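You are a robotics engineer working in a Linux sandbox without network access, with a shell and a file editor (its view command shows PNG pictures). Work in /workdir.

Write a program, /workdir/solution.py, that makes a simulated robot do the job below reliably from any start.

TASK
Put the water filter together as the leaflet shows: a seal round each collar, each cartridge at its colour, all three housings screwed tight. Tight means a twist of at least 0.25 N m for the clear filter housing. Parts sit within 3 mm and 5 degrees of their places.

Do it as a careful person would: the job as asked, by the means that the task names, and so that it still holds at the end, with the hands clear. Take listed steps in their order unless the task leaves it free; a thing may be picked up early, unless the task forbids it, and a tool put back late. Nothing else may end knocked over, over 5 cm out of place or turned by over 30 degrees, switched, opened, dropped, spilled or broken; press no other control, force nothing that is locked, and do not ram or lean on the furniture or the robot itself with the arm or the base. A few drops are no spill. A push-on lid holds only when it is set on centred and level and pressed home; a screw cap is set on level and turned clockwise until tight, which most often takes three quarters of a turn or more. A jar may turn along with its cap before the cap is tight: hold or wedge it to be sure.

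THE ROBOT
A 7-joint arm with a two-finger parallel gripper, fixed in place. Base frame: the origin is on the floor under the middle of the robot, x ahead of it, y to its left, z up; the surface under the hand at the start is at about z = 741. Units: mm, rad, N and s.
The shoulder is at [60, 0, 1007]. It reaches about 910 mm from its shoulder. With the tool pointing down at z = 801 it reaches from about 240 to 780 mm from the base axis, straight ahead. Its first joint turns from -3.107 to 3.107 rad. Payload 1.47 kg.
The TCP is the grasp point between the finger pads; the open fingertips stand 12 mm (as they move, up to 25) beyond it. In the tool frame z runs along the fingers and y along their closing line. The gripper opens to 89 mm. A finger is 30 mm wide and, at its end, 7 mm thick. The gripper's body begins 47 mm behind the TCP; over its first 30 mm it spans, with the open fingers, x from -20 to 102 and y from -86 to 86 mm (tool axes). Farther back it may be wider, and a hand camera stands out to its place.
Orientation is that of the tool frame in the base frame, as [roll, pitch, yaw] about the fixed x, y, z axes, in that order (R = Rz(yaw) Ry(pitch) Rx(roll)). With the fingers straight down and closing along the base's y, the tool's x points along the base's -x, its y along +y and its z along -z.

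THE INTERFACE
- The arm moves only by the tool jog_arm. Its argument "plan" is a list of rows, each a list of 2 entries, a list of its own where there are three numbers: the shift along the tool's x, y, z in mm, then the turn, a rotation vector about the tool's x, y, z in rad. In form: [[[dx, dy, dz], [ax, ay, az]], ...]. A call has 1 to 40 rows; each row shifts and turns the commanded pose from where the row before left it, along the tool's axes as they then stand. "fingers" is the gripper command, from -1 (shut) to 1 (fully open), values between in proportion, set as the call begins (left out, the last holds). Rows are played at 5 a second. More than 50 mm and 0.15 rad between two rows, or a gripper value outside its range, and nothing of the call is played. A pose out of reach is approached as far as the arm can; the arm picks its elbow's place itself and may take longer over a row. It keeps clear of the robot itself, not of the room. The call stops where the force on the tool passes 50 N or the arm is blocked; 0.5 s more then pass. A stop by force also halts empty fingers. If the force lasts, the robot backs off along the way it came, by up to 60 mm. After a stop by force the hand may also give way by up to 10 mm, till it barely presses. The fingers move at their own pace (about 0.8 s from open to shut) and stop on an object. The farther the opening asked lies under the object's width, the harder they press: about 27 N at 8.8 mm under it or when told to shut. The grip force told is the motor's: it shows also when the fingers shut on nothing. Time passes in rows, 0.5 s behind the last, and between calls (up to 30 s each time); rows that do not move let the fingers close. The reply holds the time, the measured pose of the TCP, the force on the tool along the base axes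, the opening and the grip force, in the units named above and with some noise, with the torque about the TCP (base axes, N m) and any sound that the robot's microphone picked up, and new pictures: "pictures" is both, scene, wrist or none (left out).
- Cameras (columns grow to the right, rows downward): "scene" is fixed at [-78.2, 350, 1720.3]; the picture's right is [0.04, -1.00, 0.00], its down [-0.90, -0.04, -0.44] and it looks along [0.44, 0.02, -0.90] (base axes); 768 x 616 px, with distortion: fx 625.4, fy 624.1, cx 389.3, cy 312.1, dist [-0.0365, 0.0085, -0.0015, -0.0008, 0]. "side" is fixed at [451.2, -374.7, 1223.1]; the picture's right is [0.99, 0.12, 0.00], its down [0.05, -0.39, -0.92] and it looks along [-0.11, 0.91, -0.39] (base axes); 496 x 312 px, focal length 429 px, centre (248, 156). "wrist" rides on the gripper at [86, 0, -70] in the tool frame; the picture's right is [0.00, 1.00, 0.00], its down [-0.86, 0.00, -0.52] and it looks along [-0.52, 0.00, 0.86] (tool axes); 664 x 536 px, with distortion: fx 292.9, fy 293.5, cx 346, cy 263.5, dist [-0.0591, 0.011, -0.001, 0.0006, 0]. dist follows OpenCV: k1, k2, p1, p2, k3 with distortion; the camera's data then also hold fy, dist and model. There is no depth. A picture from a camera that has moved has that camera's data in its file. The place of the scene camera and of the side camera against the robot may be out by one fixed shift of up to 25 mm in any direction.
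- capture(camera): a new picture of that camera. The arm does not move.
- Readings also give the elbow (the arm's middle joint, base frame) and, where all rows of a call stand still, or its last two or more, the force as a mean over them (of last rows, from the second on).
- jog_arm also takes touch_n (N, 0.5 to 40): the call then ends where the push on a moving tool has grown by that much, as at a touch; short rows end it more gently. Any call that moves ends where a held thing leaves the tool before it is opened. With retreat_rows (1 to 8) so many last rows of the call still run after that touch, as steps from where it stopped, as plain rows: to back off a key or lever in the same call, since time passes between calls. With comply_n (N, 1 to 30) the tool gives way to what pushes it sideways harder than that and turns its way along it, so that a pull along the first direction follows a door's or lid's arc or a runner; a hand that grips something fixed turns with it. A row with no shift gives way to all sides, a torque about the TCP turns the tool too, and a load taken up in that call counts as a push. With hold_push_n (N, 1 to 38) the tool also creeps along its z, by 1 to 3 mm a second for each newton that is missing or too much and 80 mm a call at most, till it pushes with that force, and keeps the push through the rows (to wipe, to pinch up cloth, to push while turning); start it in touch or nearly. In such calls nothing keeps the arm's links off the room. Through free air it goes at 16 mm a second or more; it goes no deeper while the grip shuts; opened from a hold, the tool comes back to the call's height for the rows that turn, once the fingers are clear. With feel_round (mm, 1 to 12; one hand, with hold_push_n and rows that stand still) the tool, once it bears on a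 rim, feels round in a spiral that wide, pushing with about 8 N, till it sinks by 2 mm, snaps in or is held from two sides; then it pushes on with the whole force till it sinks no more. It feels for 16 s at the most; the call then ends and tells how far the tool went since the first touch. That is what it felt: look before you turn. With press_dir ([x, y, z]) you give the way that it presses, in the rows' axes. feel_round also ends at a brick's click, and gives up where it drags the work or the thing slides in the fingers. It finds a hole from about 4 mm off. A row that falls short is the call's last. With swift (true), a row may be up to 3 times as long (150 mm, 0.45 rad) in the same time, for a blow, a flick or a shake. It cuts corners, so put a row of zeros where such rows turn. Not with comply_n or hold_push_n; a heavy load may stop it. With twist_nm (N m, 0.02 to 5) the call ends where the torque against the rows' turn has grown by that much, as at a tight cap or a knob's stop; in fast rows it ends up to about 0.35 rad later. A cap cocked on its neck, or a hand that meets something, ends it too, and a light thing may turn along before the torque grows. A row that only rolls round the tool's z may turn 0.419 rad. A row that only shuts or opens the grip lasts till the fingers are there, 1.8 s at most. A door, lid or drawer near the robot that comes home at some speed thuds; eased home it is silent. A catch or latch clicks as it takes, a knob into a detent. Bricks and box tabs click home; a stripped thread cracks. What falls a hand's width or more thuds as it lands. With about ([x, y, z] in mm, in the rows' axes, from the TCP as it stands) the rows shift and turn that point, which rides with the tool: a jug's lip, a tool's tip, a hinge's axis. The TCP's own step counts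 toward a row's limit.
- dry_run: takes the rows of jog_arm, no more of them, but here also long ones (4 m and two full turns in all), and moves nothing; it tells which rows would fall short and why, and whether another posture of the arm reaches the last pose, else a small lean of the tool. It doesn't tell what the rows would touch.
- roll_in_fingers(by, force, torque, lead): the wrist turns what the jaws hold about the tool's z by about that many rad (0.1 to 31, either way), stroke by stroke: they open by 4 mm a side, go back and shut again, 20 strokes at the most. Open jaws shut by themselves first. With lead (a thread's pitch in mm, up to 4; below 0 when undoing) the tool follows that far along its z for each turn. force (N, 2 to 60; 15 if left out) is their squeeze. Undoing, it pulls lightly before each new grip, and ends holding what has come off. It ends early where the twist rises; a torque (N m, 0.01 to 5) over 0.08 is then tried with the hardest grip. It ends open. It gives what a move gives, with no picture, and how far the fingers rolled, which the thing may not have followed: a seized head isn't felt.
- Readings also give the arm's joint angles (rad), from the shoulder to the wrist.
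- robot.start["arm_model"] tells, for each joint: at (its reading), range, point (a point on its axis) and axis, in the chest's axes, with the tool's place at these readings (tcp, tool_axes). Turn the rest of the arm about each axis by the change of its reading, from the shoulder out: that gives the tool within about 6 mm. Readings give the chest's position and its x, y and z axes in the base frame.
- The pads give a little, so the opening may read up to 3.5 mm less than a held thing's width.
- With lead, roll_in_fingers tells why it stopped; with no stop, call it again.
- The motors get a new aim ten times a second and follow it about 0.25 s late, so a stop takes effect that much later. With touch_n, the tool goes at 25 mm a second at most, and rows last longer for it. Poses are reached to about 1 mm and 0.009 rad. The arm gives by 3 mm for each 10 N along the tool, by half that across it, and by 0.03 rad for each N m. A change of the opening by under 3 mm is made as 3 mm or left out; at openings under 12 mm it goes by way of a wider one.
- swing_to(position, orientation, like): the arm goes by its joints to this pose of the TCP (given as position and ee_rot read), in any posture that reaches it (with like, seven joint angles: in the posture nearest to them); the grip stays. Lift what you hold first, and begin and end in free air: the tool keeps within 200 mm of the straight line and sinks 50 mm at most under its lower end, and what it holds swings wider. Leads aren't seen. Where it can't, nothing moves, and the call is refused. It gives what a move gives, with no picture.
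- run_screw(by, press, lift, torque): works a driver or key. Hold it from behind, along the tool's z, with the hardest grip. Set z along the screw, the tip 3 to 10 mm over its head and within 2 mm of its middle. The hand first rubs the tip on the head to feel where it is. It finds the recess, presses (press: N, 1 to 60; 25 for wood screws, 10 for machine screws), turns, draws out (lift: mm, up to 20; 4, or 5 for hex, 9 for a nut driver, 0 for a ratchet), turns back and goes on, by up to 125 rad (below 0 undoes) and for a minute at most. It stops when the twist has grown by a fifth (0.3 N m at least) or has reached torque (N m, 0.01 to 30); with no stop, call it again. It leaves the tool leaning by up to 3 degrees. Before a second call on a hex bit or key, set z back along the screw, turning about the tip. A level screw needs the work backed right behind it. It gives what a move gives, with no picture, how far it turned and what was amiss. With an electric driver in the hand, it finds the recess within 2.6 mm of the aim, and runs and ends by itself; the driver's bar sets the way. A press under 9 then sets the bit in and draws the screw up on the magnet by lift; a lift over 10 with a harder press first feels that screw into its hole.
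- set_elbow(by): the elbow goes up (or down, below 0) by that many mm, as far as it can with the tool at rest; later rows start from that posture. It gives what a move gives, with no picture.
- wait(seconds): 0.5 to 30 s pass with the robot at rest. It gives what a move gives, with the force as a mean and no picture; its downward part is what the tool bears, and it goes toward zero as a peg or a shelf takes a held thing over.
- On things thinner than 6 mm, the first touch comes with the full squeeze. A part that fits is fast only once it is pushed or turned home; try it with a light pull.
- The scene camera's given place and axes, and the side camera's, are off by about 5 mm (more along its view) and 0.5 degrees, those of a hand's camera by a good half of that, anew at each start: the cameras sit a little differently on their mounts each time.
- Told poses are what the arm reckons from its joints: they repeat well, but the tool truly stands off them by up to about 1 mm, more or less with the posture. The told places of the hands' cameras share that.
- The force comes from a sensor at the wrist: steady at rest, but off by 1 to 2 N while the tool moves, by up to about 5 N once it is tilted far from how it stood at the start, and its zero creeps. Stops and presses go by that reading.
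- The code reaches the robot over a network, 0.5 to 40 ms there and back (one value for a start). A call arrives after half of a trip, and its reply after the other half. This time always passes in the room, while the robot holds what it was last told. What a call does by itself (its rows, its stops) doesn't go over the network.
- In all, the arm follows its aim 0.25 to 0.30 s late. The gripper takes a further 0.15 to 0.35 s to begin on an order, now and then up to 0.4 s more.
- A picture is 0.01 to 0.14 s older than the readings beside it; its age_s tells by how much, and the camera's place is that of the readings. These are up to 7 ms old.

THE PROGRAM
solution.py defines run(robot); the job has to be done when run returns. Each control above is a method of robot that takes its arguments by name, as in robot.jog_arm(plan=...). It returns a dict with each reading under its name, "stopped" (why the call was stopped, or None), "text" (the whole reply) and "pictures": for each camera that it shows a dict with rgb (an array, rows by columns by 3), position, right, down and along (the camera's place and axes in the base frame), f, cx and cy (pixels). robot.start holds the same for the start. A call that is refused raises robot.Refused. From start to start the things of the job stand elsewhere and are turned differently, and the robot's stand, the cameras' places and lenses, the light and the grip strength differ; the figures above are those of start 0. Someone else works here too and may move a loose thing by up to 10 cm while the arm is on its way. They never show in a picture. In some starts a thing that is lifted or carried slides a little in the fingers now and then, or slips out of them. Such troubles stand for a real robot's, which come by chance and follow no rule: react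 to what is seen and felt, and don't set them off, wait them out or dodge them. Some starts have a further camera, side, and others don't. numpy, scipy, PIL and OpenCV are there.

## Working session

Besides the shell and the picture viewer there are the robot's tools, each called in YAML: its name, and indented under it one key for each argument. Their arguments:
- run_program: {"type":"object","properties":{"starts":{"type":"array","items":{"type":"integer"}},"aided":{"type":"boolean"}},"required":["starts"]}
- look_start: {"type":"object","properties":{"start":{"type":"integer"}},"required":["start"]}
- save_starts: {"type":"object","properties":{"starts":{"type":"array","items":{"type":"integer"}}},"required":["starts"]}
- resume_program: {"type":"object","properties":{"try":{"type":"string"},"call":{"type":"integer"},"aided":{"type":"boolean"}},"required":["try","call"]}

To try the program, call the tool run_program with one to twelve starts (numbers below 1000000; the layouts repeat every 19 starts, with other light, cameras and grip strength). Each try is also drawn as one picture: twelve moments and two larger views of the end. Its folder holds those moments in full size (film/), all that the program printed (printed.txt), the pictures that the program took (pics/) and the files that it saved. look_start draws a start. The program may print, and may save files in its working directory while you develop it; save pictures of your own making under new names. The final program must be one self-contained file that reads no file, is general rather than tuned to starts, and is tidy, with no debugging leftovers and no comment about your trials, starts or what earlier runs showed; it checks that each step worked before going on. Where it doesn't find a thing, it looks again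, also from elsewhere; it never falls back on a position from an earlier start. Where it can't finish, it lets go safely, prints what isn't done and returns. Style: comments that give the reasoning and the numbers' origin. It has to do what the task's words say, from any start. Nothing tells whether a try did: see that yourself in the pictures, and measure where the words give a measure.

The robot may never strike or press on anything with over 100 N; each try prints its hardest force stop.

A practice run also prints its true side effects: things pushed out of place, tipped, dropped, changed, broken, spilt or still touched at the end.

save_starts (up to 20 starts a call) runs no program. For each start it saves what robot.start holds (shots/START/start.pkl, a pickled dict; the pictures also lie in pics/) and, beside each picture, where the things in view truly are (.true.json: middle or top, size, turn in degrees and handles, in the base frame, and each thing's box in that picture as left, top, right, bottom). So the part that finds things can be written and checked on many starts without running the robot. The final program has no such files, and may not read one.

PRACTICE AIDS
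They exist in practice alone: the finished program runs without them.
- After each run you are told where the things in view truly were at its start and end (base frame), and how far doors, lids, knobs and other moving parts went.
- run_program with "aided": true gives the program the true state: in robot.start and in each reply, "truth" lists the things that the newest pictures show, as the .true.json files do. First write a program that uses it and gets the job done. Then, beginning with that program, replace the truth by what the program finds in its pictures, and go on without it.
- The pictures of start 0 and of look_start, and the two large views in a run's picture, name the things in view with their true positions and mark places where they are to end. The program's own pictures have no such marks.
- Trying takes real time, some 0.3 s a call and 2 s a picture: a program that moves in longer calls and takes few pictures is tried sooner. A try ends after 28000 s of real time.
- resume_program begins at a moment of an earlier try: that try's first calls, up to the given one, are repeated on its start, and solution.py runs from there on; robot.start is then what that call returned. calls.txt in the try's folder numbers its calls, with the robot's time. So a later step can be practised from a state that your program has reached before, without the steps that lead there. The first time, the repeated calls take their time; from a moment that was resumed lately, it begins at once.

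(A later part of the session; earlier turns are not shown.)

View /workdir/v/a.png

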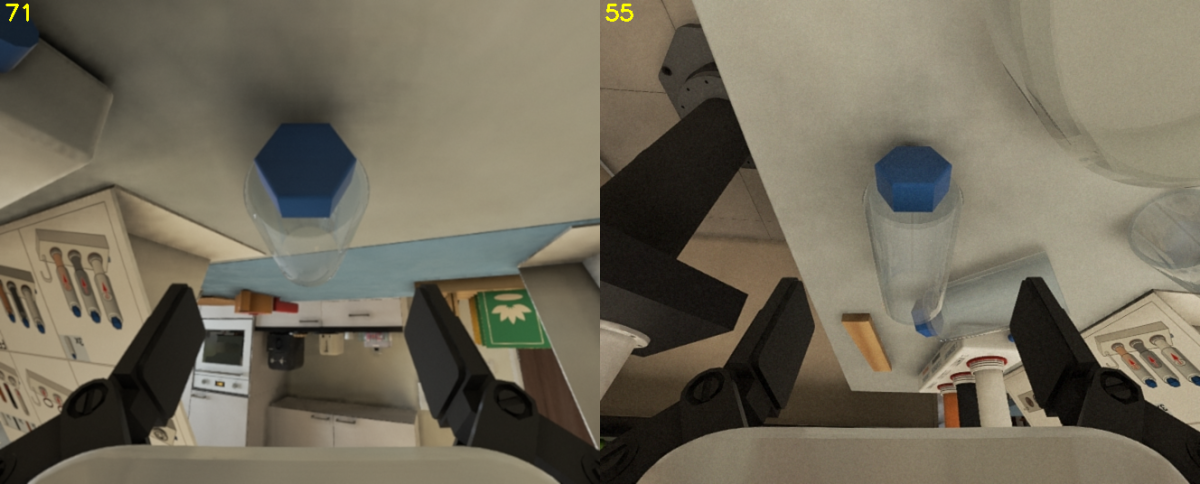

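```bash
cd /workdir && cat build.sh && wc -l src/*.py && cat src/a_head.py src/b_arm.py
```

```text
cd /workdir; cat src/[a-e]_*.py > final.py; if [ "$1" = final ]; then cp final.py solution.py; else cat final.py src/z_log.py > solution.py; fi; python3 -c "import solution"; python3 -m pyflakes final.py 2>/dev/null; true
  246 src/a_head.py
  304 src/b_arm.py
  199 src/c_view.py
  376 src/d_parts.py
  620 src/e_job.py
   93 src/z_log.py
 1838 total
"""Put the water filter together: three seals, then three cartridges, then three housings.

The hand camera finds everything. The three spigots of the filter base serve as its
calibration target, which also gives the height of the table. Each part is looked for afresh
before it is taken, and each collar is looked at again after a part has gone onto it.

Units are mm, rad, N and N m. Positions are in the robot's base frame unless said otherwise.
"""
from contextlib import suppress
from dataclasses import dataclass, replace
from itertools import product

import cv2
import numpy as np
from scipy.optimize import least_squares
from scipy.spatial import ConvexHull
from scipy.spatial.transform import Rotation

# ---------------------------------------------------------------------------------------------
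# The kit, as measured. Heights count from the table.
# ---------------------------------------------------------------------------------------------
TABLE_GUESS = 741.0         # from the robot's description; only starts the search for the base
DECK = 38.0                 # top of the filter base, on which seals and cartridges sit
DECK_ENDS = (-134.0, 164.0)  # inlet end and tap end, from the middle collar
DECK_HALF_WIDTH = 51.5
COLLAR_PITCH = 85.0
COLLAR_RADIUS = 23.5
COLLAR_TOP = 53.0
SPIGOT_TOP = 60.0
TAP_TOP = 126.0
COLOURS = ('white', 'black', 'orange')  # from inlet to tap, as leaflet and labels have it

SEAL_RADIUS = 27.0          # to the middle of its cord
SEAL_CORD = 4.0
REST_TOP = 12.0             # the wooden bar on which the seals come

CARTRIDGE_LENGTH, CARTRIDGE_RADIUS = 110.0, 19.4
BORE_RADIUS = 8.1           # the hole through a cartridge

HOUSING_LENGTH, HOUSING_RADIUS = 139.0, 29.0
CAP_HEIGHT = 16.0           # the blue hexagon on top of a housing
CAP_FLATS = 34.8
CAP_RADIUS = CAP_FLATS / np.sqrt(3)
THREAD_START = 50.0         # height of a housing's mouth when it is set on the collar
THREAD_END = DECK + SEAL_CORD  # and when it has been screwed down onto its seal

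LEAFLET_WIDTH, LEAFLET_DEPTH, LEAFLET_TOP = 420.0, 193.0, 265.0
LEAFLET_LEAN = np.radians(30)

UP = np.array([0.0, 0.0, 1.0])


class Trouble(Exception):
    """A step did not go as planned; the caller looks again and tries anew."""


# ---------------------------------------------------------------------------------------------
# Geometry. All helpers take single values as well as arrays of them.
# ---------------------------------------------------------------------------------------------
def norm(v):
    return np.linalg.norm(v, axis=-1)


def unit(v):
    return v / np.maximum(norm(v), 1e-9)[..., None]


def dot(a, b):
    return np.sum(a * b, axis=-1)


def level(v):
    return v * np.array([1.0, 1.0, 0.0])


def heading(angle):
    return np.stack([np.cos(angle), np.sin(angle), np.zeros_like(angle, dtype=float)], axis=-1)


def bearing(v):
    return np.arctan2(v[..., 1], v[..., 0])


def wrap(angle, period=2 * np.pi):
    return (angle + period / 2) % period - period / 2


def turns(count):
    """So many angles, evenly spread round the circle."""
    return np.arange(count) * 2 * np.pi / count


def rotation(axis, angle=1.0):
    return Rotation.from_rotvec(axis * np.asarray(angle)[..., None]).as_matrix()


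def rotvec(R):
    return Rotation.from_matrix(R).as_rotvec()


def shortest_turn(a, b):
    """The least rotation that takes direction a to direction b."""
    axis = np.cross(a, b)
    return rotation(unit(axis), np.arctan2(norm(axis), dot(a, b)))


def pointing_down(angle):
    """Tool axes with the fingers straight down and the camera's side (x) at this bearing."""
    x = heading(angle)
    return np.stack([x, np.cross(-UP, x), np.broadcast_to(-UP, x.shape)], axis=-1)


def across_axis(axis):
    """Two directions square to an axis and to each other; the first of them is level."""
    first = np.cross(UP, axis)
    first = unit(np.where(norm(first)[..., None] < 1e-6, [1.0, 0.0, 0.0], first))
    return first, np.cross(axis, first)


def combinations(*choices):
    """Every combination of the choices, as one array for each of them."""
    return np.array(list(product(*choices)), dtype=float).T


def outside_by(*excess):
    """Signed distance to a convex body, from how far a point lies beyond each of its faces."""
    excess = np.stack(excess, axis=-1)
    return norm(np.maximum(excess, 0)) + np.minimum(excess.max(axis=-1), 0)


# ---------------------------------------------------------------------------------------------
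# The things on the table. Each tells its distance from given points, for the planner.
# ---------------------------------------------------------------------------------------------
def name_of(kind):
    return f'{kind} cartridge' if kind in COLOURS else kind


@dataclass(eq=False)
class Part:
    kind: str               # 'seal', 'housing', the colour of a cartridge, or the base's 'deck'
    centre: np.ndarray
    axis: np.ndarray        # towards the end that is to be on top
    corner: float = 0.0     # how it is turned about that axis; for a housing, where a corner points
    score: float = 1.0      # how well the pictures bore it out

    @property
    def name(self):
        return name_of(self.kind)

    @property
    def radius(self):
        return {'seal': SEAL_RADIUS + SEAL_CORD / 2, 'housing': HOUSING_RADIUS}.get(self.kind, CARTRIDGE_RADIUS)

    @property
    def length(self):
        return {'seal': SEAL_CORD, 'housing': HOUSING_LENGTH}.get(self.kind, CARTRIDGE_LENGTH)

    @property
    def top(self):
        return self.centre + self.axis * self.length / 2

    @property
    def foot(self):
        return self.centre - self.axis * self.length / 2

    @property
    def lying(self):
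        return abs(self.axis[2]) < 0.5

    @property
    def tilt(self):
        return np.arccos(min(1.0, abs(self.axis[2])))

    def moved(self, p, R):
        """The part, given in a frame at p with axes R, in the frame above."""
        corner = R @ ([np.cos(self.corner), np.sin(self.corner)] @ np.array(across_axis(self.axis)))
        return replace(self, centre=p + R @ self.centre, axis=R @ self.axis,
                       corner=bearing(across_axis(R @ self.axis) @ corner))

    def seen_from(self, p, R):
        return self.moved(-R.T @ p, R.T)

    def surface(self):
        a, b = across_axis(self.axis)
        angle, height = combinations(turns(10), np.linspace(-0.5, 0.5, 5) * self.length)[..., None]
        return self.centre + height * self.axis + self.radius * (np.cos(angle) * a + np.sin(angle) * b)

    def distance(self, points):
        offset = points - self.centre
        along = offset @ self.axis
        return outside_by(abs(along) - self.length / 2,
                          norm(offset - along[..., None] * self.axis) - self.radius)


@dataclass(eq=False)
class Base:
    centre: np.ndarray      # on the table, under the middle collar
    angle: float            # bearing from the inlet to the tap

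    @property
    def axes(self):
        return rotation(UP, self.angle)

    def collar(self, index, height=0.0):
        return self.centre + heading(self.angle) * (index - 1) * COLLAR_PITCH + UP * height

    def nearest_collar(self, point):
        """Its index, and the level way from its axis to the point."""
        index = int(np.clip(round((point - self.centre) @ heading(self.angle) / COLLAR_PITCH) + 1, 0, 2))
        return index, level(point - self.collar(index))

    def seated(self, index, kind):
        """A part as it is to sit on a collar."""
        part = Part(kind, self.collar(index, THREAD_END if kind == 'housing' else DECK), UP)
        return replace(part, centre=part.top)

    def distance(self, points):
        x, y, z = np.moveaxis((points - self.centre) @ self.axes, -1, 0)
        deck = outside_by(DECK_ENDS[0] - x, x - DECK_ENDS[1], abs(y) - DECK_HALF_WIDTH, z - DECK)
        # The tap rises 146 mm along and 28 mm across, and arcs out to 198 mm.
        tap = outside_by(abs(x - 170) - 35, abs(y - 28) - 12, z - TAP_TOP)
        off_axis = np.hypot(np.minimum(abs(x), abs(abs(x) - COLLAR_PITCH)), y)
        collars = outside_by(off_axis - COLLAR_RADIUS, z - COLLAR_TOP)
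        spigots = outside_by(off_axis - BORE_RADIUS, z - SPIGOT_TOP)
        return np.min([deck, tap, collars, spigots], axis=0)


@dataclass(eq=False)
class Leaflet:
    foot: np.ndarray        # middle of its front edge on the table
    angle: float            # bearing in which it leans back

    def distance(self, points):
        x, y, z = np.moveaxis((points - self.foot) @ rotation(UP, self.angle), -1, 0)
        return outside_by(z * np.sin(LEAFLET_LEAN) - x * np.cos(LEAFLET_LEAN), x - LEAFLET_DEPTH,
                          abs(y) - LEAFLET_WIDTH / 2, z - LEAFLET_TOP) - 4    # it is found to about 4 mm


@dataclass(eq=False)
class Table:
    z: float

    def distance(self, points):
        return points[..., 2] - self.z


# ---------------------------------------------------------------------------------------------
# The arm
# ---------------------------------------------------------------------------------------------
FULL_OPENING = 89.0
STILL = [[0, 0, 0], [0, 0, 0]]


def finger_reach(opening):
    """How far the fingertips stand beyond the TCP; they swing forward as they close."""
    return np.interp(opening, [24, 38, 50, 58, 66, 75, 89], [25.5, 24, 22.6, 20.8, 19, 17.3, 12])


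def hand_points(opening):
    """Points on fingers, gripper body and camera, in the tool frame."""
    points = []
    # A finger is 30 mm wide; it is 7 mm thick at its end and swells towards the knuckle.
    for (back, thick), x, side in product([(0, 7), (12, 9), (24, 13), (36, 20), (48, 32), (60, 41)],
                                          [-15, 0, 15], [-1, 1]):
        points += [[x, side * (opening / 2 + y), finger_reach(opening) - back] for y in (0, thick)]
    points += product([-20, 0, 20], [-40, -20, 0, 20, 40], [-47])
    points += product([-38, 0, 38], [-55, -28, 0, 28, 55], [-77, -110])
    camera = [(102, -58), (84, -69), (66, -80), (116, -80), (80, -104), (58, -110)]
    points += [[x, y, z] for (x, z), y in product(camera, [-22, 0, 22])]
    return np.array(points, dtype=float)


class Kinematics:
    """The arm's model from robot.start, worked for many postures at once."""

    LEVER = 300.0           # mm that weigh as much as one radian

    def __init__(self, start):
        model = start['arm_model']
        chest, axes = np.array(start['chest position']), np.array(start['chest axes'])
        self.at = np.array(model['at'])
        self.low, self.high = np.array(model['range']).T
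        self.points = np.array(model['point']) @ axes + chest
        self.axes = unit(np.array(model['axis']) @ axes)
        self.tcp = np.array(model['tcp']) @ axes + chest
        self.tool = (np.array(model['tool_axes']) @ axes).T
        self.shoulder = self.points[0]

    def forward(self, q):
        """TCP, tool axes, and a point and the axis of each joint."""
        steps = rotation((self.axes * (q - self.at)[..., None]).reshape(-1, 3)).reshape(-1, 7, 3, 3)
        R, shift = np.tile(np.eye(3), (len(q), 1, 1)), np.zeros((len(q), 3))
        points, axes = np.empty((2, len(q), 7, 3))
        for j in range(7):
            points[:, j], axes[:, j] = R @ self.points[j] + shift, R @ self.axes[j]
            R = R @ steps[:, j]
            shift = points[:, j] - R @ self.points[j]
        return R @ self.tcp + shift, R @ self.tool, points, axes

    def step(self, q, p, R, elbow_up=False):
        """One damped least-squares step towards the poses, and the error before it in mm."""
        tcp, tool, points, axes = self.forward(q)
        error = np.hstack([(p - tcp) / self.LEVER, rotvec(R @ tool.transpose(0, 2, 1))])
        effect = np.concatenate([np.cross(axes, tcp[:, None] - points) / self.LEVER, axes], axis=2)
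        if elbow_up:
            effect[:, 2] = 0
        normal = effect.transpose(0, 2, 1) @ effect + 3e-4 * np.eye(6)
        change = (effect @ np.linalg.solve(normal, error[..., None]))[..., 0]
        return q + change / np.maximum(1, abs(change).max(axis=1) / 0.5)[:, None], norm(error) * self.LEVER

    def solve(self, p, R):
        """Postures with the elbow up for these poses, and how awkward each is (inf: no good)."""
        q = np.tile([0.0, 0.3, 0.0, 1.7, 0.0, 1.1, 0.0], (len(p), 1))
        q[:, 0] = bearing(p - 150 * R[:, :, 2] - self.shoulder)
        tool = self.forward(q)[1]
        tool = shortest_turn(tool[:, :, 2], R[:, :, 2]) @ tool
        q[:, 6] = np.arctan2(dot(R[:, :, 0], tool[:, :, 1]), dot(R[:, :, 0], tool[:, :, 0]))
        for _ in range(16):
            q, error = self.step(q, p, R, elbow_up=True)
        q[:, 6] = wrap(q[:, 6])
        slack = self.slack(q)
        return q, np.where((error < 1) & (slack.min(axis=1) > 0), np.exp(-slack / 0.25).sum(axis=1), np.inf)

    def slack(self, q):
        """Room (rad) to the joints' ends and to the three postures in which the arm locks up:
        elbow straight, wrist straight, and wrist over the shoulder."""
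        ends = np.minimum(q - self.low, self.high - q).min(axis=1)
        wrist = norm(level(self.forward(q)[2][:, 5] - self.shoulder))
        return np.column_stack([ends - 0.2, q[:, 3] - 0.55, q[:, 5] - 0.35, (wrist - 190) / self.LEVER])

    def follow(self, q, poses):
        """The postures along a path as jog_arm takes it, by the least joint motion; None if it can't."""
        q, postures = q[None], []
        for p, R in poses:
            before = q
            for _ in range(3):
                q, error = self.step(q, p, R)
            if error[0] > 1 or abs(q - before).max() > 0.4 or np.any((q < self.low + 0.06) | (q > self.high - 0.06)):
                return None
            postures.append(q[0])
        return np.array(postures)


def part_way(start, end, share):
    return start[0] + (end[0] - start[0]) * share, rotation(rotvec(end[1] @ start[1].T), share) @ start[1]


def line(start, end, step=40.0, turn=0.12):
    """Poses at even steps from one pose (left out) to another."""
    count = np.ceil(max(1, norm(end[0] - start[0]) / step, norm(rotvec(end[1] @ start[1].T)) / turn))
    return [part_way(start, end, share) for share in np.arange(1, count + 1) / count]


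class Arm:
    """Moves the tool by poses in the base frame and keeps it, and what it holds, off known things."""

    def __init__(self, robot):
        self.robot = robot
        self.kinematics = Kinematics(robot.start)
        self.held = None        # the Part in the fingers, in the tool frame
        self.least_width = 0.0  # the opening under which that part must be gone
        self.lost = None        # a part that left the fingers, where it did so
        self.read(robot.start)
        self.aim = self.pose    # the commanded pose, from which the rows of jog_arm count

    def read(self, reply):
        self.reply = reply
        self.p = np.array(reply['position'], dtype=float)
        self.R = Rotation.from_euler('xyz', reply['ee_rot']).as_matrix()
        self.q = np.array(reply['joint angles'])
        self.opening = reply['grip_width']

    @property
    def pose(self):
        return self.p, self.R

    def outward(self, point):
        return unit(level(point - self.kinematics.shoulder))

    def jog(self, rows, **options):
        self.read(self.robot.jog_arm(plan=rows, **options))
        return self.reply['stopped']

    def check_hold(self):
        if self.held and self.opening < self.least_width:
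            self.lost, self.held, self.aim = self.held.moved(*self.pose), None, self.pose
            raise Trouble(f'the {self.lost.name} left the fingers')

    def play(self, poses, **options):
        """Go through the poses. Returns whether something stopped the arm."""
        for first in range(0, len(poses), 40):
            rows = []
            for p, R in poses[first:first + 40]:
                back = self.aim[1].T
                rows.append([(back @ (p - self.aim[0])).tolist(), rotvec(back @ R).tolist()])
                self.aim = (p, R)
            stopped = self.jog(rows, **options)
            # Poses are reached to about 1 mm and 0.01 rad; far more means that a row fell short.
            short = norm(self.p - self.aim[0]) > 5 or norm(rotvec(self.R.T @ self.aim[1])) > 0.05
            if stopped or short:
                self.aim = self.pose
            self.check_hold()
            if stopped:
                return True
            if short:
                raise Trouble('the arm fell short of its aim')
        return False

    def move(self, p, R=None, step=20.0):
        """A straight move through free air."""
        if self.play(line(self.aim, (p, self.aim[1] if R is None else R), step)):
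            raise Trouble(f'the arm was stopped: {self.reply["stopped"]}')

    def feel(self, p, R=None, force=4.0, step=4.0):
        """A slow straight move that ends at a touch. Returns whether it touched."""
        return self.play(line(self.aim, (p, self.aim[1] if R is None else R), step), touch_n=force)

    def trim(self, point, target):
        """Bring a point of the tool frame onto a target, as nearly as the servos allow."""
        for _ in range(3):
            error = target - (self.p + self.R @ point)
            if norm(level(error)) < 0.5 and abs(error[2]) < 2:
                break
            self.move(self.aim[0] + error * (1.0 if norm(error) > 2 else 0.7))

    def set_opening(self, opening):
        self.jog([STILL] * 2, fingers=float(np.clip(2 * opening / FULL_OPENING - 1, -1, 1)))

    def take(self, part, width, tolerance):
        """Shut the fingers on a part and check by the opening that it is between them."""
        self.set_opening(0)
        if abs(self.opening - width) > tolerance:
            raise Trouble(f'the fingers shut to {self.opening} mm on the {part.name}, not to {width} mm')
        self.held, self.least_width = part.seen_from(*self.pose), width - tolerance

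    def release(self, opening):
        self.held = None
        self.set_opening(opening)

    # Planning ---------------------------------------------------------------------------------
    def gaps(self, p, R, q, opening, things, held=None):
        """Least distance from hand, wrist and held part to each thing: poses by things."""
        local = hand_points(opening)
        if held:
            local = np.vstack([local, held.surface()])
        joints = self.kinematics.forward(q)[2]
        # Flange, wrist and forearm are taken as balls of 60 mm radius.
        balls = np.stack([joints[:, 6], joints[:, 6] - 90 * R[:, :, 2], joints[:, 5],
                          0.7 * joints[:, 5] + 0.3 * joints[:, 3]], axis=1)
        points = p[:, None] + local @ R.transpose(0, 2, 1)
        return np.column_stack([np.minimum(thing.distance(points).min(axis=1),
                                           thing.distance(balls).min(axis=1) - 60) for thing in things])

    def rank(self, stations, cost, opening, things):
        """Order the ways of doing something, best first, leaving out those that can't be done.

        Each station is a pair of arrays, positions and tool axes, with one entry for each way.
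        """
        cost = np.array(cost, dtype=float)
        for p, R in stations:
            ways = np.flatnonzero(np.isfinite(cost))
            if len(ways):
                q, awkward = self.kinematics.solve(p[ways], R[ways])
                gaps = self.gaps(p[ways], R[ways], q, opening, things)
                crowded = np.where(gaps.min(axis=1) > 0.5, 4 * np.exp(-np.maximum(gaps, 0) / 10).sum(axis=1), np.inf)
                cost[ways] += awkward / len(stations) + crowded
        return [way for way in np.argsort(cost) if np.isfinite(cost[way])]

    def climb(self, pose, height, radius):
        """Poses from this one up to a height: straight up at first, then drawn in to a radius from the shoulder."""
        p, R = pose
        inward = -self.outward(p) * max(0, norm(level(p - self.kinematics.shoulder)) - radius)
        count = int(1 + (height - p[2] + 2 * norm(inward)) / 25)
        return [(p + (height - p[2]) * share * UP + inward * share ** 3, R) for share in np.linspace(0, 1, count + 1)]

    def routes(self, goal):
        """Paths to a pose: the direct one, then ever higher ones."""
        kinematics, tried = self.kinematics, set()
        for rise, radius in product([-np.inf, 0, 50, 100, 150, 220, 300], [np.inf, 620, 520, 420]):
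            up, down = (self.climb(end, max(end[0][2], max(self.aim[0][2], goal[0][2]) + rise), radius)
                        for end in (self.aim, goal))
            if (*up[-1][0], *down[-1][0]) in tried:
                continue
            tried.add((*up[-1][0], *down[-1][0]))
            postures = kinematics.follow(self.q, up)
            last, awkward = kinematics.solve(down[-1][0][None], down[-1][1][None])
            if postures is None or np.isinf(awkward[0]):
                continue
            # The tool turns as it does when the joints go evenly from one posture to the other.
            # That way round, the last joint never has to pass its end stop.
            first, shift = postures[-1], down[-1][0] - up[-1][0]
            count = int(max(2, norm(shift) / (22 if self.held else 40), abs(last - first).max() / 0.1))
            shares = np.arange(1, count)[:, None] / count
            tools = kinematics.forward(first + shares * (last - first))[1]
            path = [self.aim]
            for pose in [*up, *zip(up[-1][0] + shares * shift, tools), *down[::-1]]:
                if not (np.allclose(pose[0], path[-1][0]) and np.allclose(pose[1], path[-1][1])):
                    path += line(path[-1], pose, 48, 0.14)
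            yield path

    def travel(self, goal, things, then=(), margin=25.0):
        """Go to a pose by a clear path from which the poses in `then` can be reached as well.

        Returns False, without having moved, if there is none.
        """
        onward = [goal]
        for pose in then:
            onward += line(onward[-1], pose)
        for path in self.routes(goal):
            postures = self.kinematics.follow(self.q, path + onward)
            if postures is None:
                continue
            p, R = (np.array(column) for column in zip(*path))
            gaps = self.gaps(p, R, postures[:len(path)], self.opening, things, self.held)
            # Near its ends, the path may come about as close to a thing as those ends are.
            near = [0.7 * gaps[end] - 1 + 0.15 * norm(level(p - p[end]))[:, None] for end in (0, -1)]
            if np.all(gaps > np.minimum(margin, np.minimum(*near) + np.minimum(gaps[0], 0))):
                if self.play(path[1:]):
                    raise Trouble(f'the arm was stopped: {self.reply["stopped"]}')
                # Rows are relative, so small errors add up; in free air the reading puts that right.
                self.aim = part_way(self.aim, self.pose, 0.5)
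                return True
        return False

    def go_best(self, stations, cost, opening, things, passed=()):
        """Travel to the first station of the best way, and return that way's number (None: no way).

        The things in `passed` are kept clear of on the journey only: the hand is to work on them.
        """
        ways = self.rank(stations, cost, opening, things)
        # The best few are much alike, so a spread of the others is tried as well.
        for margin, way in product([25, 8], ways[:6] + ways[6::1 + len(ways) // 12]):
            poses = [(p[way], R[way]) for p, R in stations]
            if self.travel(poses[0], [*things, *passed], poses[1:], margin):
                return way
        return None

    def raise_elbow(self):
        """Jogging lets the elbow wander sideways; swing it back up. The tool must be in free air."""
        q, awkward = self.kinematics.solve(self.aim[0][None], self.aim[1][None])
        if abs(self.q[2]) < 0.65 or np.isinf(awkward[0]):
            return
        try:
            self.read(self.robot.swing_to(position=self.aim[0].tolist(), like=q[0].tolist(),
                                          orientation=Rotation.from_matrix(self.aim[1]).as_euler('xyz').tolist()))
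        except self.robot.Refused:
            return
        self.aim = self.pose
```

```bash
cd /workdir && cat src/c_view.py
```

```text
# ---------------------------------------------------------------------------------------------
# Pictures
# ---------------------------------------------------------------------------------------------
def sample(image, uv):
    """The image's values at any array of pixel positions."""
    flat = uv.reshape(-1, 2).astype(np.float32)
    rows = np.resize(flat, (len(flat) // 1000 + 1, 1000, 2))    # remap wants a picture-like map
    values = cv2.remap(image, rows, None, cv2.INTER_LINEAR, borderMode=cv2.BORDER_REPLICATE)
    return values.reshape(-1, *image.shape[2:])[:len(flat)].reshape(*uv.shape[:-1], *image.shape[2:])


def plane_grid(centre, half, step):
    """A square of points on the level plane through a centre."""
    x, y = np.meshgrid(*[np.arange(-half, half + step / 2, step)] * 2)
    return centre + np.dstack([x, y, np.zeros_like(x)])


class View:
    """A picture of the hand camera with its geometry."""

    def __init__(self, picture, mount, white, base=None, holding=False):
        self.rgb = cv2.GaussianBlur((picture['rgb'] / white).astype(np.float32), (0, 0), 0.6)
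        red, green, blue = np.moveaxis(self.rgb, 2, 0)
        self.grey = self.rgb.mean(axis=2)
        self.bright = np.percentile(self.grey[:len(self.grey) // 2], 80)    # about that of the table
        # These three hardly change with the light. The added grey keeps the grain of dark places down.
        self.shade = np.log(self.grey + 10)
        self.blueness = (blue - red) / (self.grey + 30)
        self.redness = (red - 2 * green + blue) / (self.grey + 30)     # about nil for wood
        self.told_p = np.array(picture['position'], dtype=float)
        self.told_R = np.column_stack([picture['right'], picture['down'], picture['along']])
        self.focal = np.array([picture['f'], picture.get('fy', picture['f'])])
        self.middle = np.array([picture['cx'], picture['cy']])
        self.dist = np.array(picture.get('dist', np.zeros(5)), dtype=float)
        # The open fingers reach up to 0.16 focal lengths under the picture's centre, the gripper's
        # body to 0.66. A held part is seen between the fingers.
        self.last_row = self.middle[1] + (0.66 if holding else 0.16) * self.focal[1]
        self.base = base
        self.set_mount(mount)

    def set_mount(self, mount):
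        """Correct the told place by how the camera truly sits: shift and turn in its own axes."""
        self.p = self.told_p + self.told_R @ mount[:3]
        self.R = self.told_R @ rotation(mount[3:])

    def project(self, points):
        local = (points - self.p) @ self.R
        depth = np.maximum(local[..., 2], 1.0)
        x, y = local[..., 0] / depth, local[..., 1] / depth
        k1, k2, p1, p2, k3 = self.dist
        r2 = np.minimum(x * x + y * y, 4.0)
        radial = 1 + r2 * (k1 + r2 * (k2 + r2 * k3))
        return np.stack([x * radial + 2 * p1 * x * y + p2 * (r2 + 2 * x * x),
                         y * radial + 2 * p2 * x * y + p1 * (r2 + 2 * y * y)], axis=-1) * self.focal + self.middle

    def rays(self, uv):
        flat = cv2.undistortPoints(((uv - self.middle) / self.focal).reshape(-1, 1, 2), np.eye(3), self.dist)
        return unit(np.column_stack([flat[:, 0], np.ones(len(flat))]) @ self.R.T).reshape(*uv.shape[:-1], 3)

    def on_level(self, uv, z):
        """Where the pixels' rays meet the level plane at height z."""
        rays = self.rays(uv)
        return self.p + rays * (z - self.p[2]) / np.minimum(rays[..., 2:], -0.05)

    def shows(self, points, border=4):
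        """Whether points lie in the part of the picture that the hand leaves free."""
        u, v = np.moveaxis(self.project(points), -1, 0)
        return (u > border) & (u < self.grey.shape[1] - border) & (v > border) & (v < self.last_row - border)


# ---------------------------------------------------------------------------------------------
# Finding the filter base, and calibrating the camera on it
# ---------------------------------------------------------------------------------------------
def ring_kernel(step, *bands):
    """A filter made of rings (inner radius, outer radius, weight), each averaged over its area."""
    half = np.ceil(max(outer for _, outer, _ in bands) / step) * step
    radius = norm(plane_grid(np.zeros(3), half, step))
    masks = [((radius >= inner) & (radius < outer), weight) for inner, outer, weight in bands]
    return sum(mask * weight / mask.sum() for mask, weight in masks)


def peaks(response, least, count, apart):
    """The highest local maxima of a map that are over `least`, as index pairs."""
    tops = (response > least) & (response >= cv2.dilate(response, np.ones((2 * apart + 1,) * 2)))
    return sorted(map(tuple, np.argwhere(tops)), key=lambda peak: -response[peak])[:count]


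def filtered(views, channel, grid, kernel):
    """A filter's response on a level plane: the least of the views, so only what is at that height counts."""
    return np.min([cv2.filter2D(sample(getattr(view, channel), view.project(grid)), -1, kernel) * view.shows(grid)
                   for view in views], axis=0)


def seen_at(views, channel, points):
    """The median of a channel over some points."""
    return np.median(np.concatenate([sample(getattr(view, channel), view.project(points)) for view in views]), axis=0)


def spot_base(views, middle):
    """The filter base by its three collars: grey wells in a white deck, evenly spaced on a line."""
    grid = plane_grid(middle + UP * (DECK + COLLAR_TOP) / 2, 400, 2)
    response = filtered(views, 'shade', grid, ring_kernel(2, (9, 19, -1), (27, 36, 1)))
    wells = [(grid[peak], response[peak]) for peak in peaks(response, 0.12, 30, 8)]
    rows = [(min(a[1], b[1], c[1]), Base(level(b[0]) + UP * middle[2], bearing(c[0] - a[0])))
            for a, b, c in product(wells, repeat=3)
            if abs(norm(c[0] - a[0]) - 2 * COLLAR_PITCH) < 12 and norm(a[0] + c[0] - 2 * b[0]) < 10]

    def deck_shade(base, stretch):
        x, y = combinations(stretch, [-40, -25, -10, 42])
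        return seen_at(views, 'shade', base.centre + np.column_stack([x, y, np.full_like(x, DECK)]) @ base.axes.T)

    if not rows:
        raise Trouble('the filter base is not in view')
    # Each row is there both ways round. Only at the tap's end does the deck go on beyond 140 mm.
    return max(rows, key=lambda row: row[0] + 2 * deck_shade(row[1], [-120, -42, 42, 120])
               + deck_shade(row[1], [146, 151, 156]))[1]


def white_of(views, base):
    """The camera's colour cast, from the white deck."""
    x, y = combinations([-122, -42, 42, 125], [-15, 0, 15, 40])
    colour = seen_at(views, 'rgb', base.centre + np.column_stack([x, y, np.full_like(x, DECK)]) @ base.axes.T)
    return colour / colour.mean()


def spigot_pixel(view, guess, reach):
    """The middle of a spigot's dark bore (3.75 mm radius, in a bright rim to 5.5 mm), or None."""
    if not view.shows(guess, 8):
        return None
    grid = plane_grid(guess, reach + 6, 0.25)
    patch = sample(view.grey, view.project(grid))
    response = cv2.filter2D(patch, -1, ring_kernel(0.25, (0, 3.3, -1), (4.2, 5.5, 1)))
    response[norm(grid - guess) > reach] = 0
    peak = np.unravel_index(response.argmax(), response.shape)
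    if response[peak] < 0.25 * np.percentile(patch, 95):
        return None
    weight = np.maximum(response - 0.8 * response[peak], 0) * (norm(grid - grid[peak]) < 3)
    return view.project(np.tensordot(weight, grid, 2) / weight.sum())


def calibrate(views, base, mount, reach):
    """Fit the camera's mount and the base's pose to the spigots in views from all round."""
    seen = [(view, index, spigot_pixel(view, base.collar(index, SPIGOT_TOP), reach))
            for view in views for index in range(3)]
    seen = [sighting for sighting in seen if sighting[2] is not None]
    if len(seen) < 5:
        raise Trouble('the spigots of the filter base are not to be seen')

    def misfit(x):
        for view in views:
            view.set_mount(x[4:])
        errors = [view.project(Base(x[:3], x[3]).collar(index, SPIGOT_TOP)) - uv for view, index, uv in seen]
        # A bore is found to half a pixel; the mount is told to about 3 mm and 0.3 degrees.
        return np.r_[np.ravel(errors) / 0.5, x[4:7] / 3, x[7:] / np.radians(0.3)]

    x = least_squares(misfit, np.r_[base.centre, base.angle, mount], loss='soft_l1', x_scale='jac').x
    if np.median(abs(misfit(x)[:-6])) > 2:
        raise Trouble('the spigots do not fit the filter base')
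    return Base(x[:3], x[3]), x[4:]


def spot_leaflet(views, table_z):
    """The leaflet, as the leaning plane in which the print seen in several views lies; or None."""
    sift, points = cv2.SIFT_create(), [np.zeros((0, 3))]
    features = [(view, *sift.detectAndCompute(np.clip(view.grey, 0, 255).astype(np.uint8), None)) for view in views]
    for index, (view_a, keys_a, codes_a) in enumerate(features):
        for view_b, keys_b, codes_b in features[:index]:
            matches = cv2.BFMatcher(crossCheck=True).match(codes_a, codes_b)
            a = view_a.rays(np.array([keys_a[match.queryIdx].pt for match in matches]))
            b = view_b.rays(np.array([keys_b[match.trainIdx].pt for match in matches]))
            normal, between = np.cross(a, b), view_b.p - view_a.p
            depth = dot(np.cross(between, b), normal) / np.maximum(dot(normal, normal), 1e-9)
            good = (abs(unit(normal) @ between) < 3) & (norm(normal) > 0.15) & (depth > 100) & (depth < 800)
            points.append((view_a.p + a * depth[:, None])[good])
    points = np.vstack(points) - UP * table_z
    points = points[(points[:, 2] > 20) & (points[:, 2] < LEAFLET_TOP)]
    if len(points) < 15:
        return None
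    # Slid down the slope to the table, the leaflet's points all come to lie on its front edge.
    angles = turns(180)
    fronts = heading(angles) @ points.T - points[:, 2] * np.tan(LEAFLET_LEAN)
    votes = np.array([(abs(front[:, None] - front) < 6).sum(axis=1) for front in fronts])
    best, seed = np.unravel_index(votes.argmax(), votes.shape)
    on_sheet = points[abs(fronts[best] - fronts[best, seed]) < 6]
    if len(on_sheet) < 15 or np.ptp(on_sheet[:, 2]) < 80:
        return None
    sideways = heading(angles[best] + np.pi / 2)
    foot = fronts[best][abs(fronts[best] - fronts[best, seed]) < 6].mean() * heading(angles[best]) + UP * table_z
    # Its middle is where there is a long edge half its width to either side.
    middles = np.mean(np.percentile(on_sheet @ sideways, [2, 98])) + np.arange(-65, 66)
    slope = np.arange(20, 180, 4)[:, None] * (UP + np.tan(LEAFLET_LEAN) * heading(angles[best]))
    merit = np.zeros(len(middles))
    for view, side in product(views, [-0.5, 0.5]):
        edges = foot + (middles + side * LEAFLET_WIDTH)[:, None, None] * sideways + slope
        step = sample(view.rgb, view.project(edges + 2 * sideways)) - sample(view.rgb, view.project(edges - 2 * sideways))
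        merit += np.sum(np.sqrt(norm(step)) * view.shows(edges), axis=1)
    return Leaflet(foot + middles[merit.argmax()] * sideways, angles[best])
```

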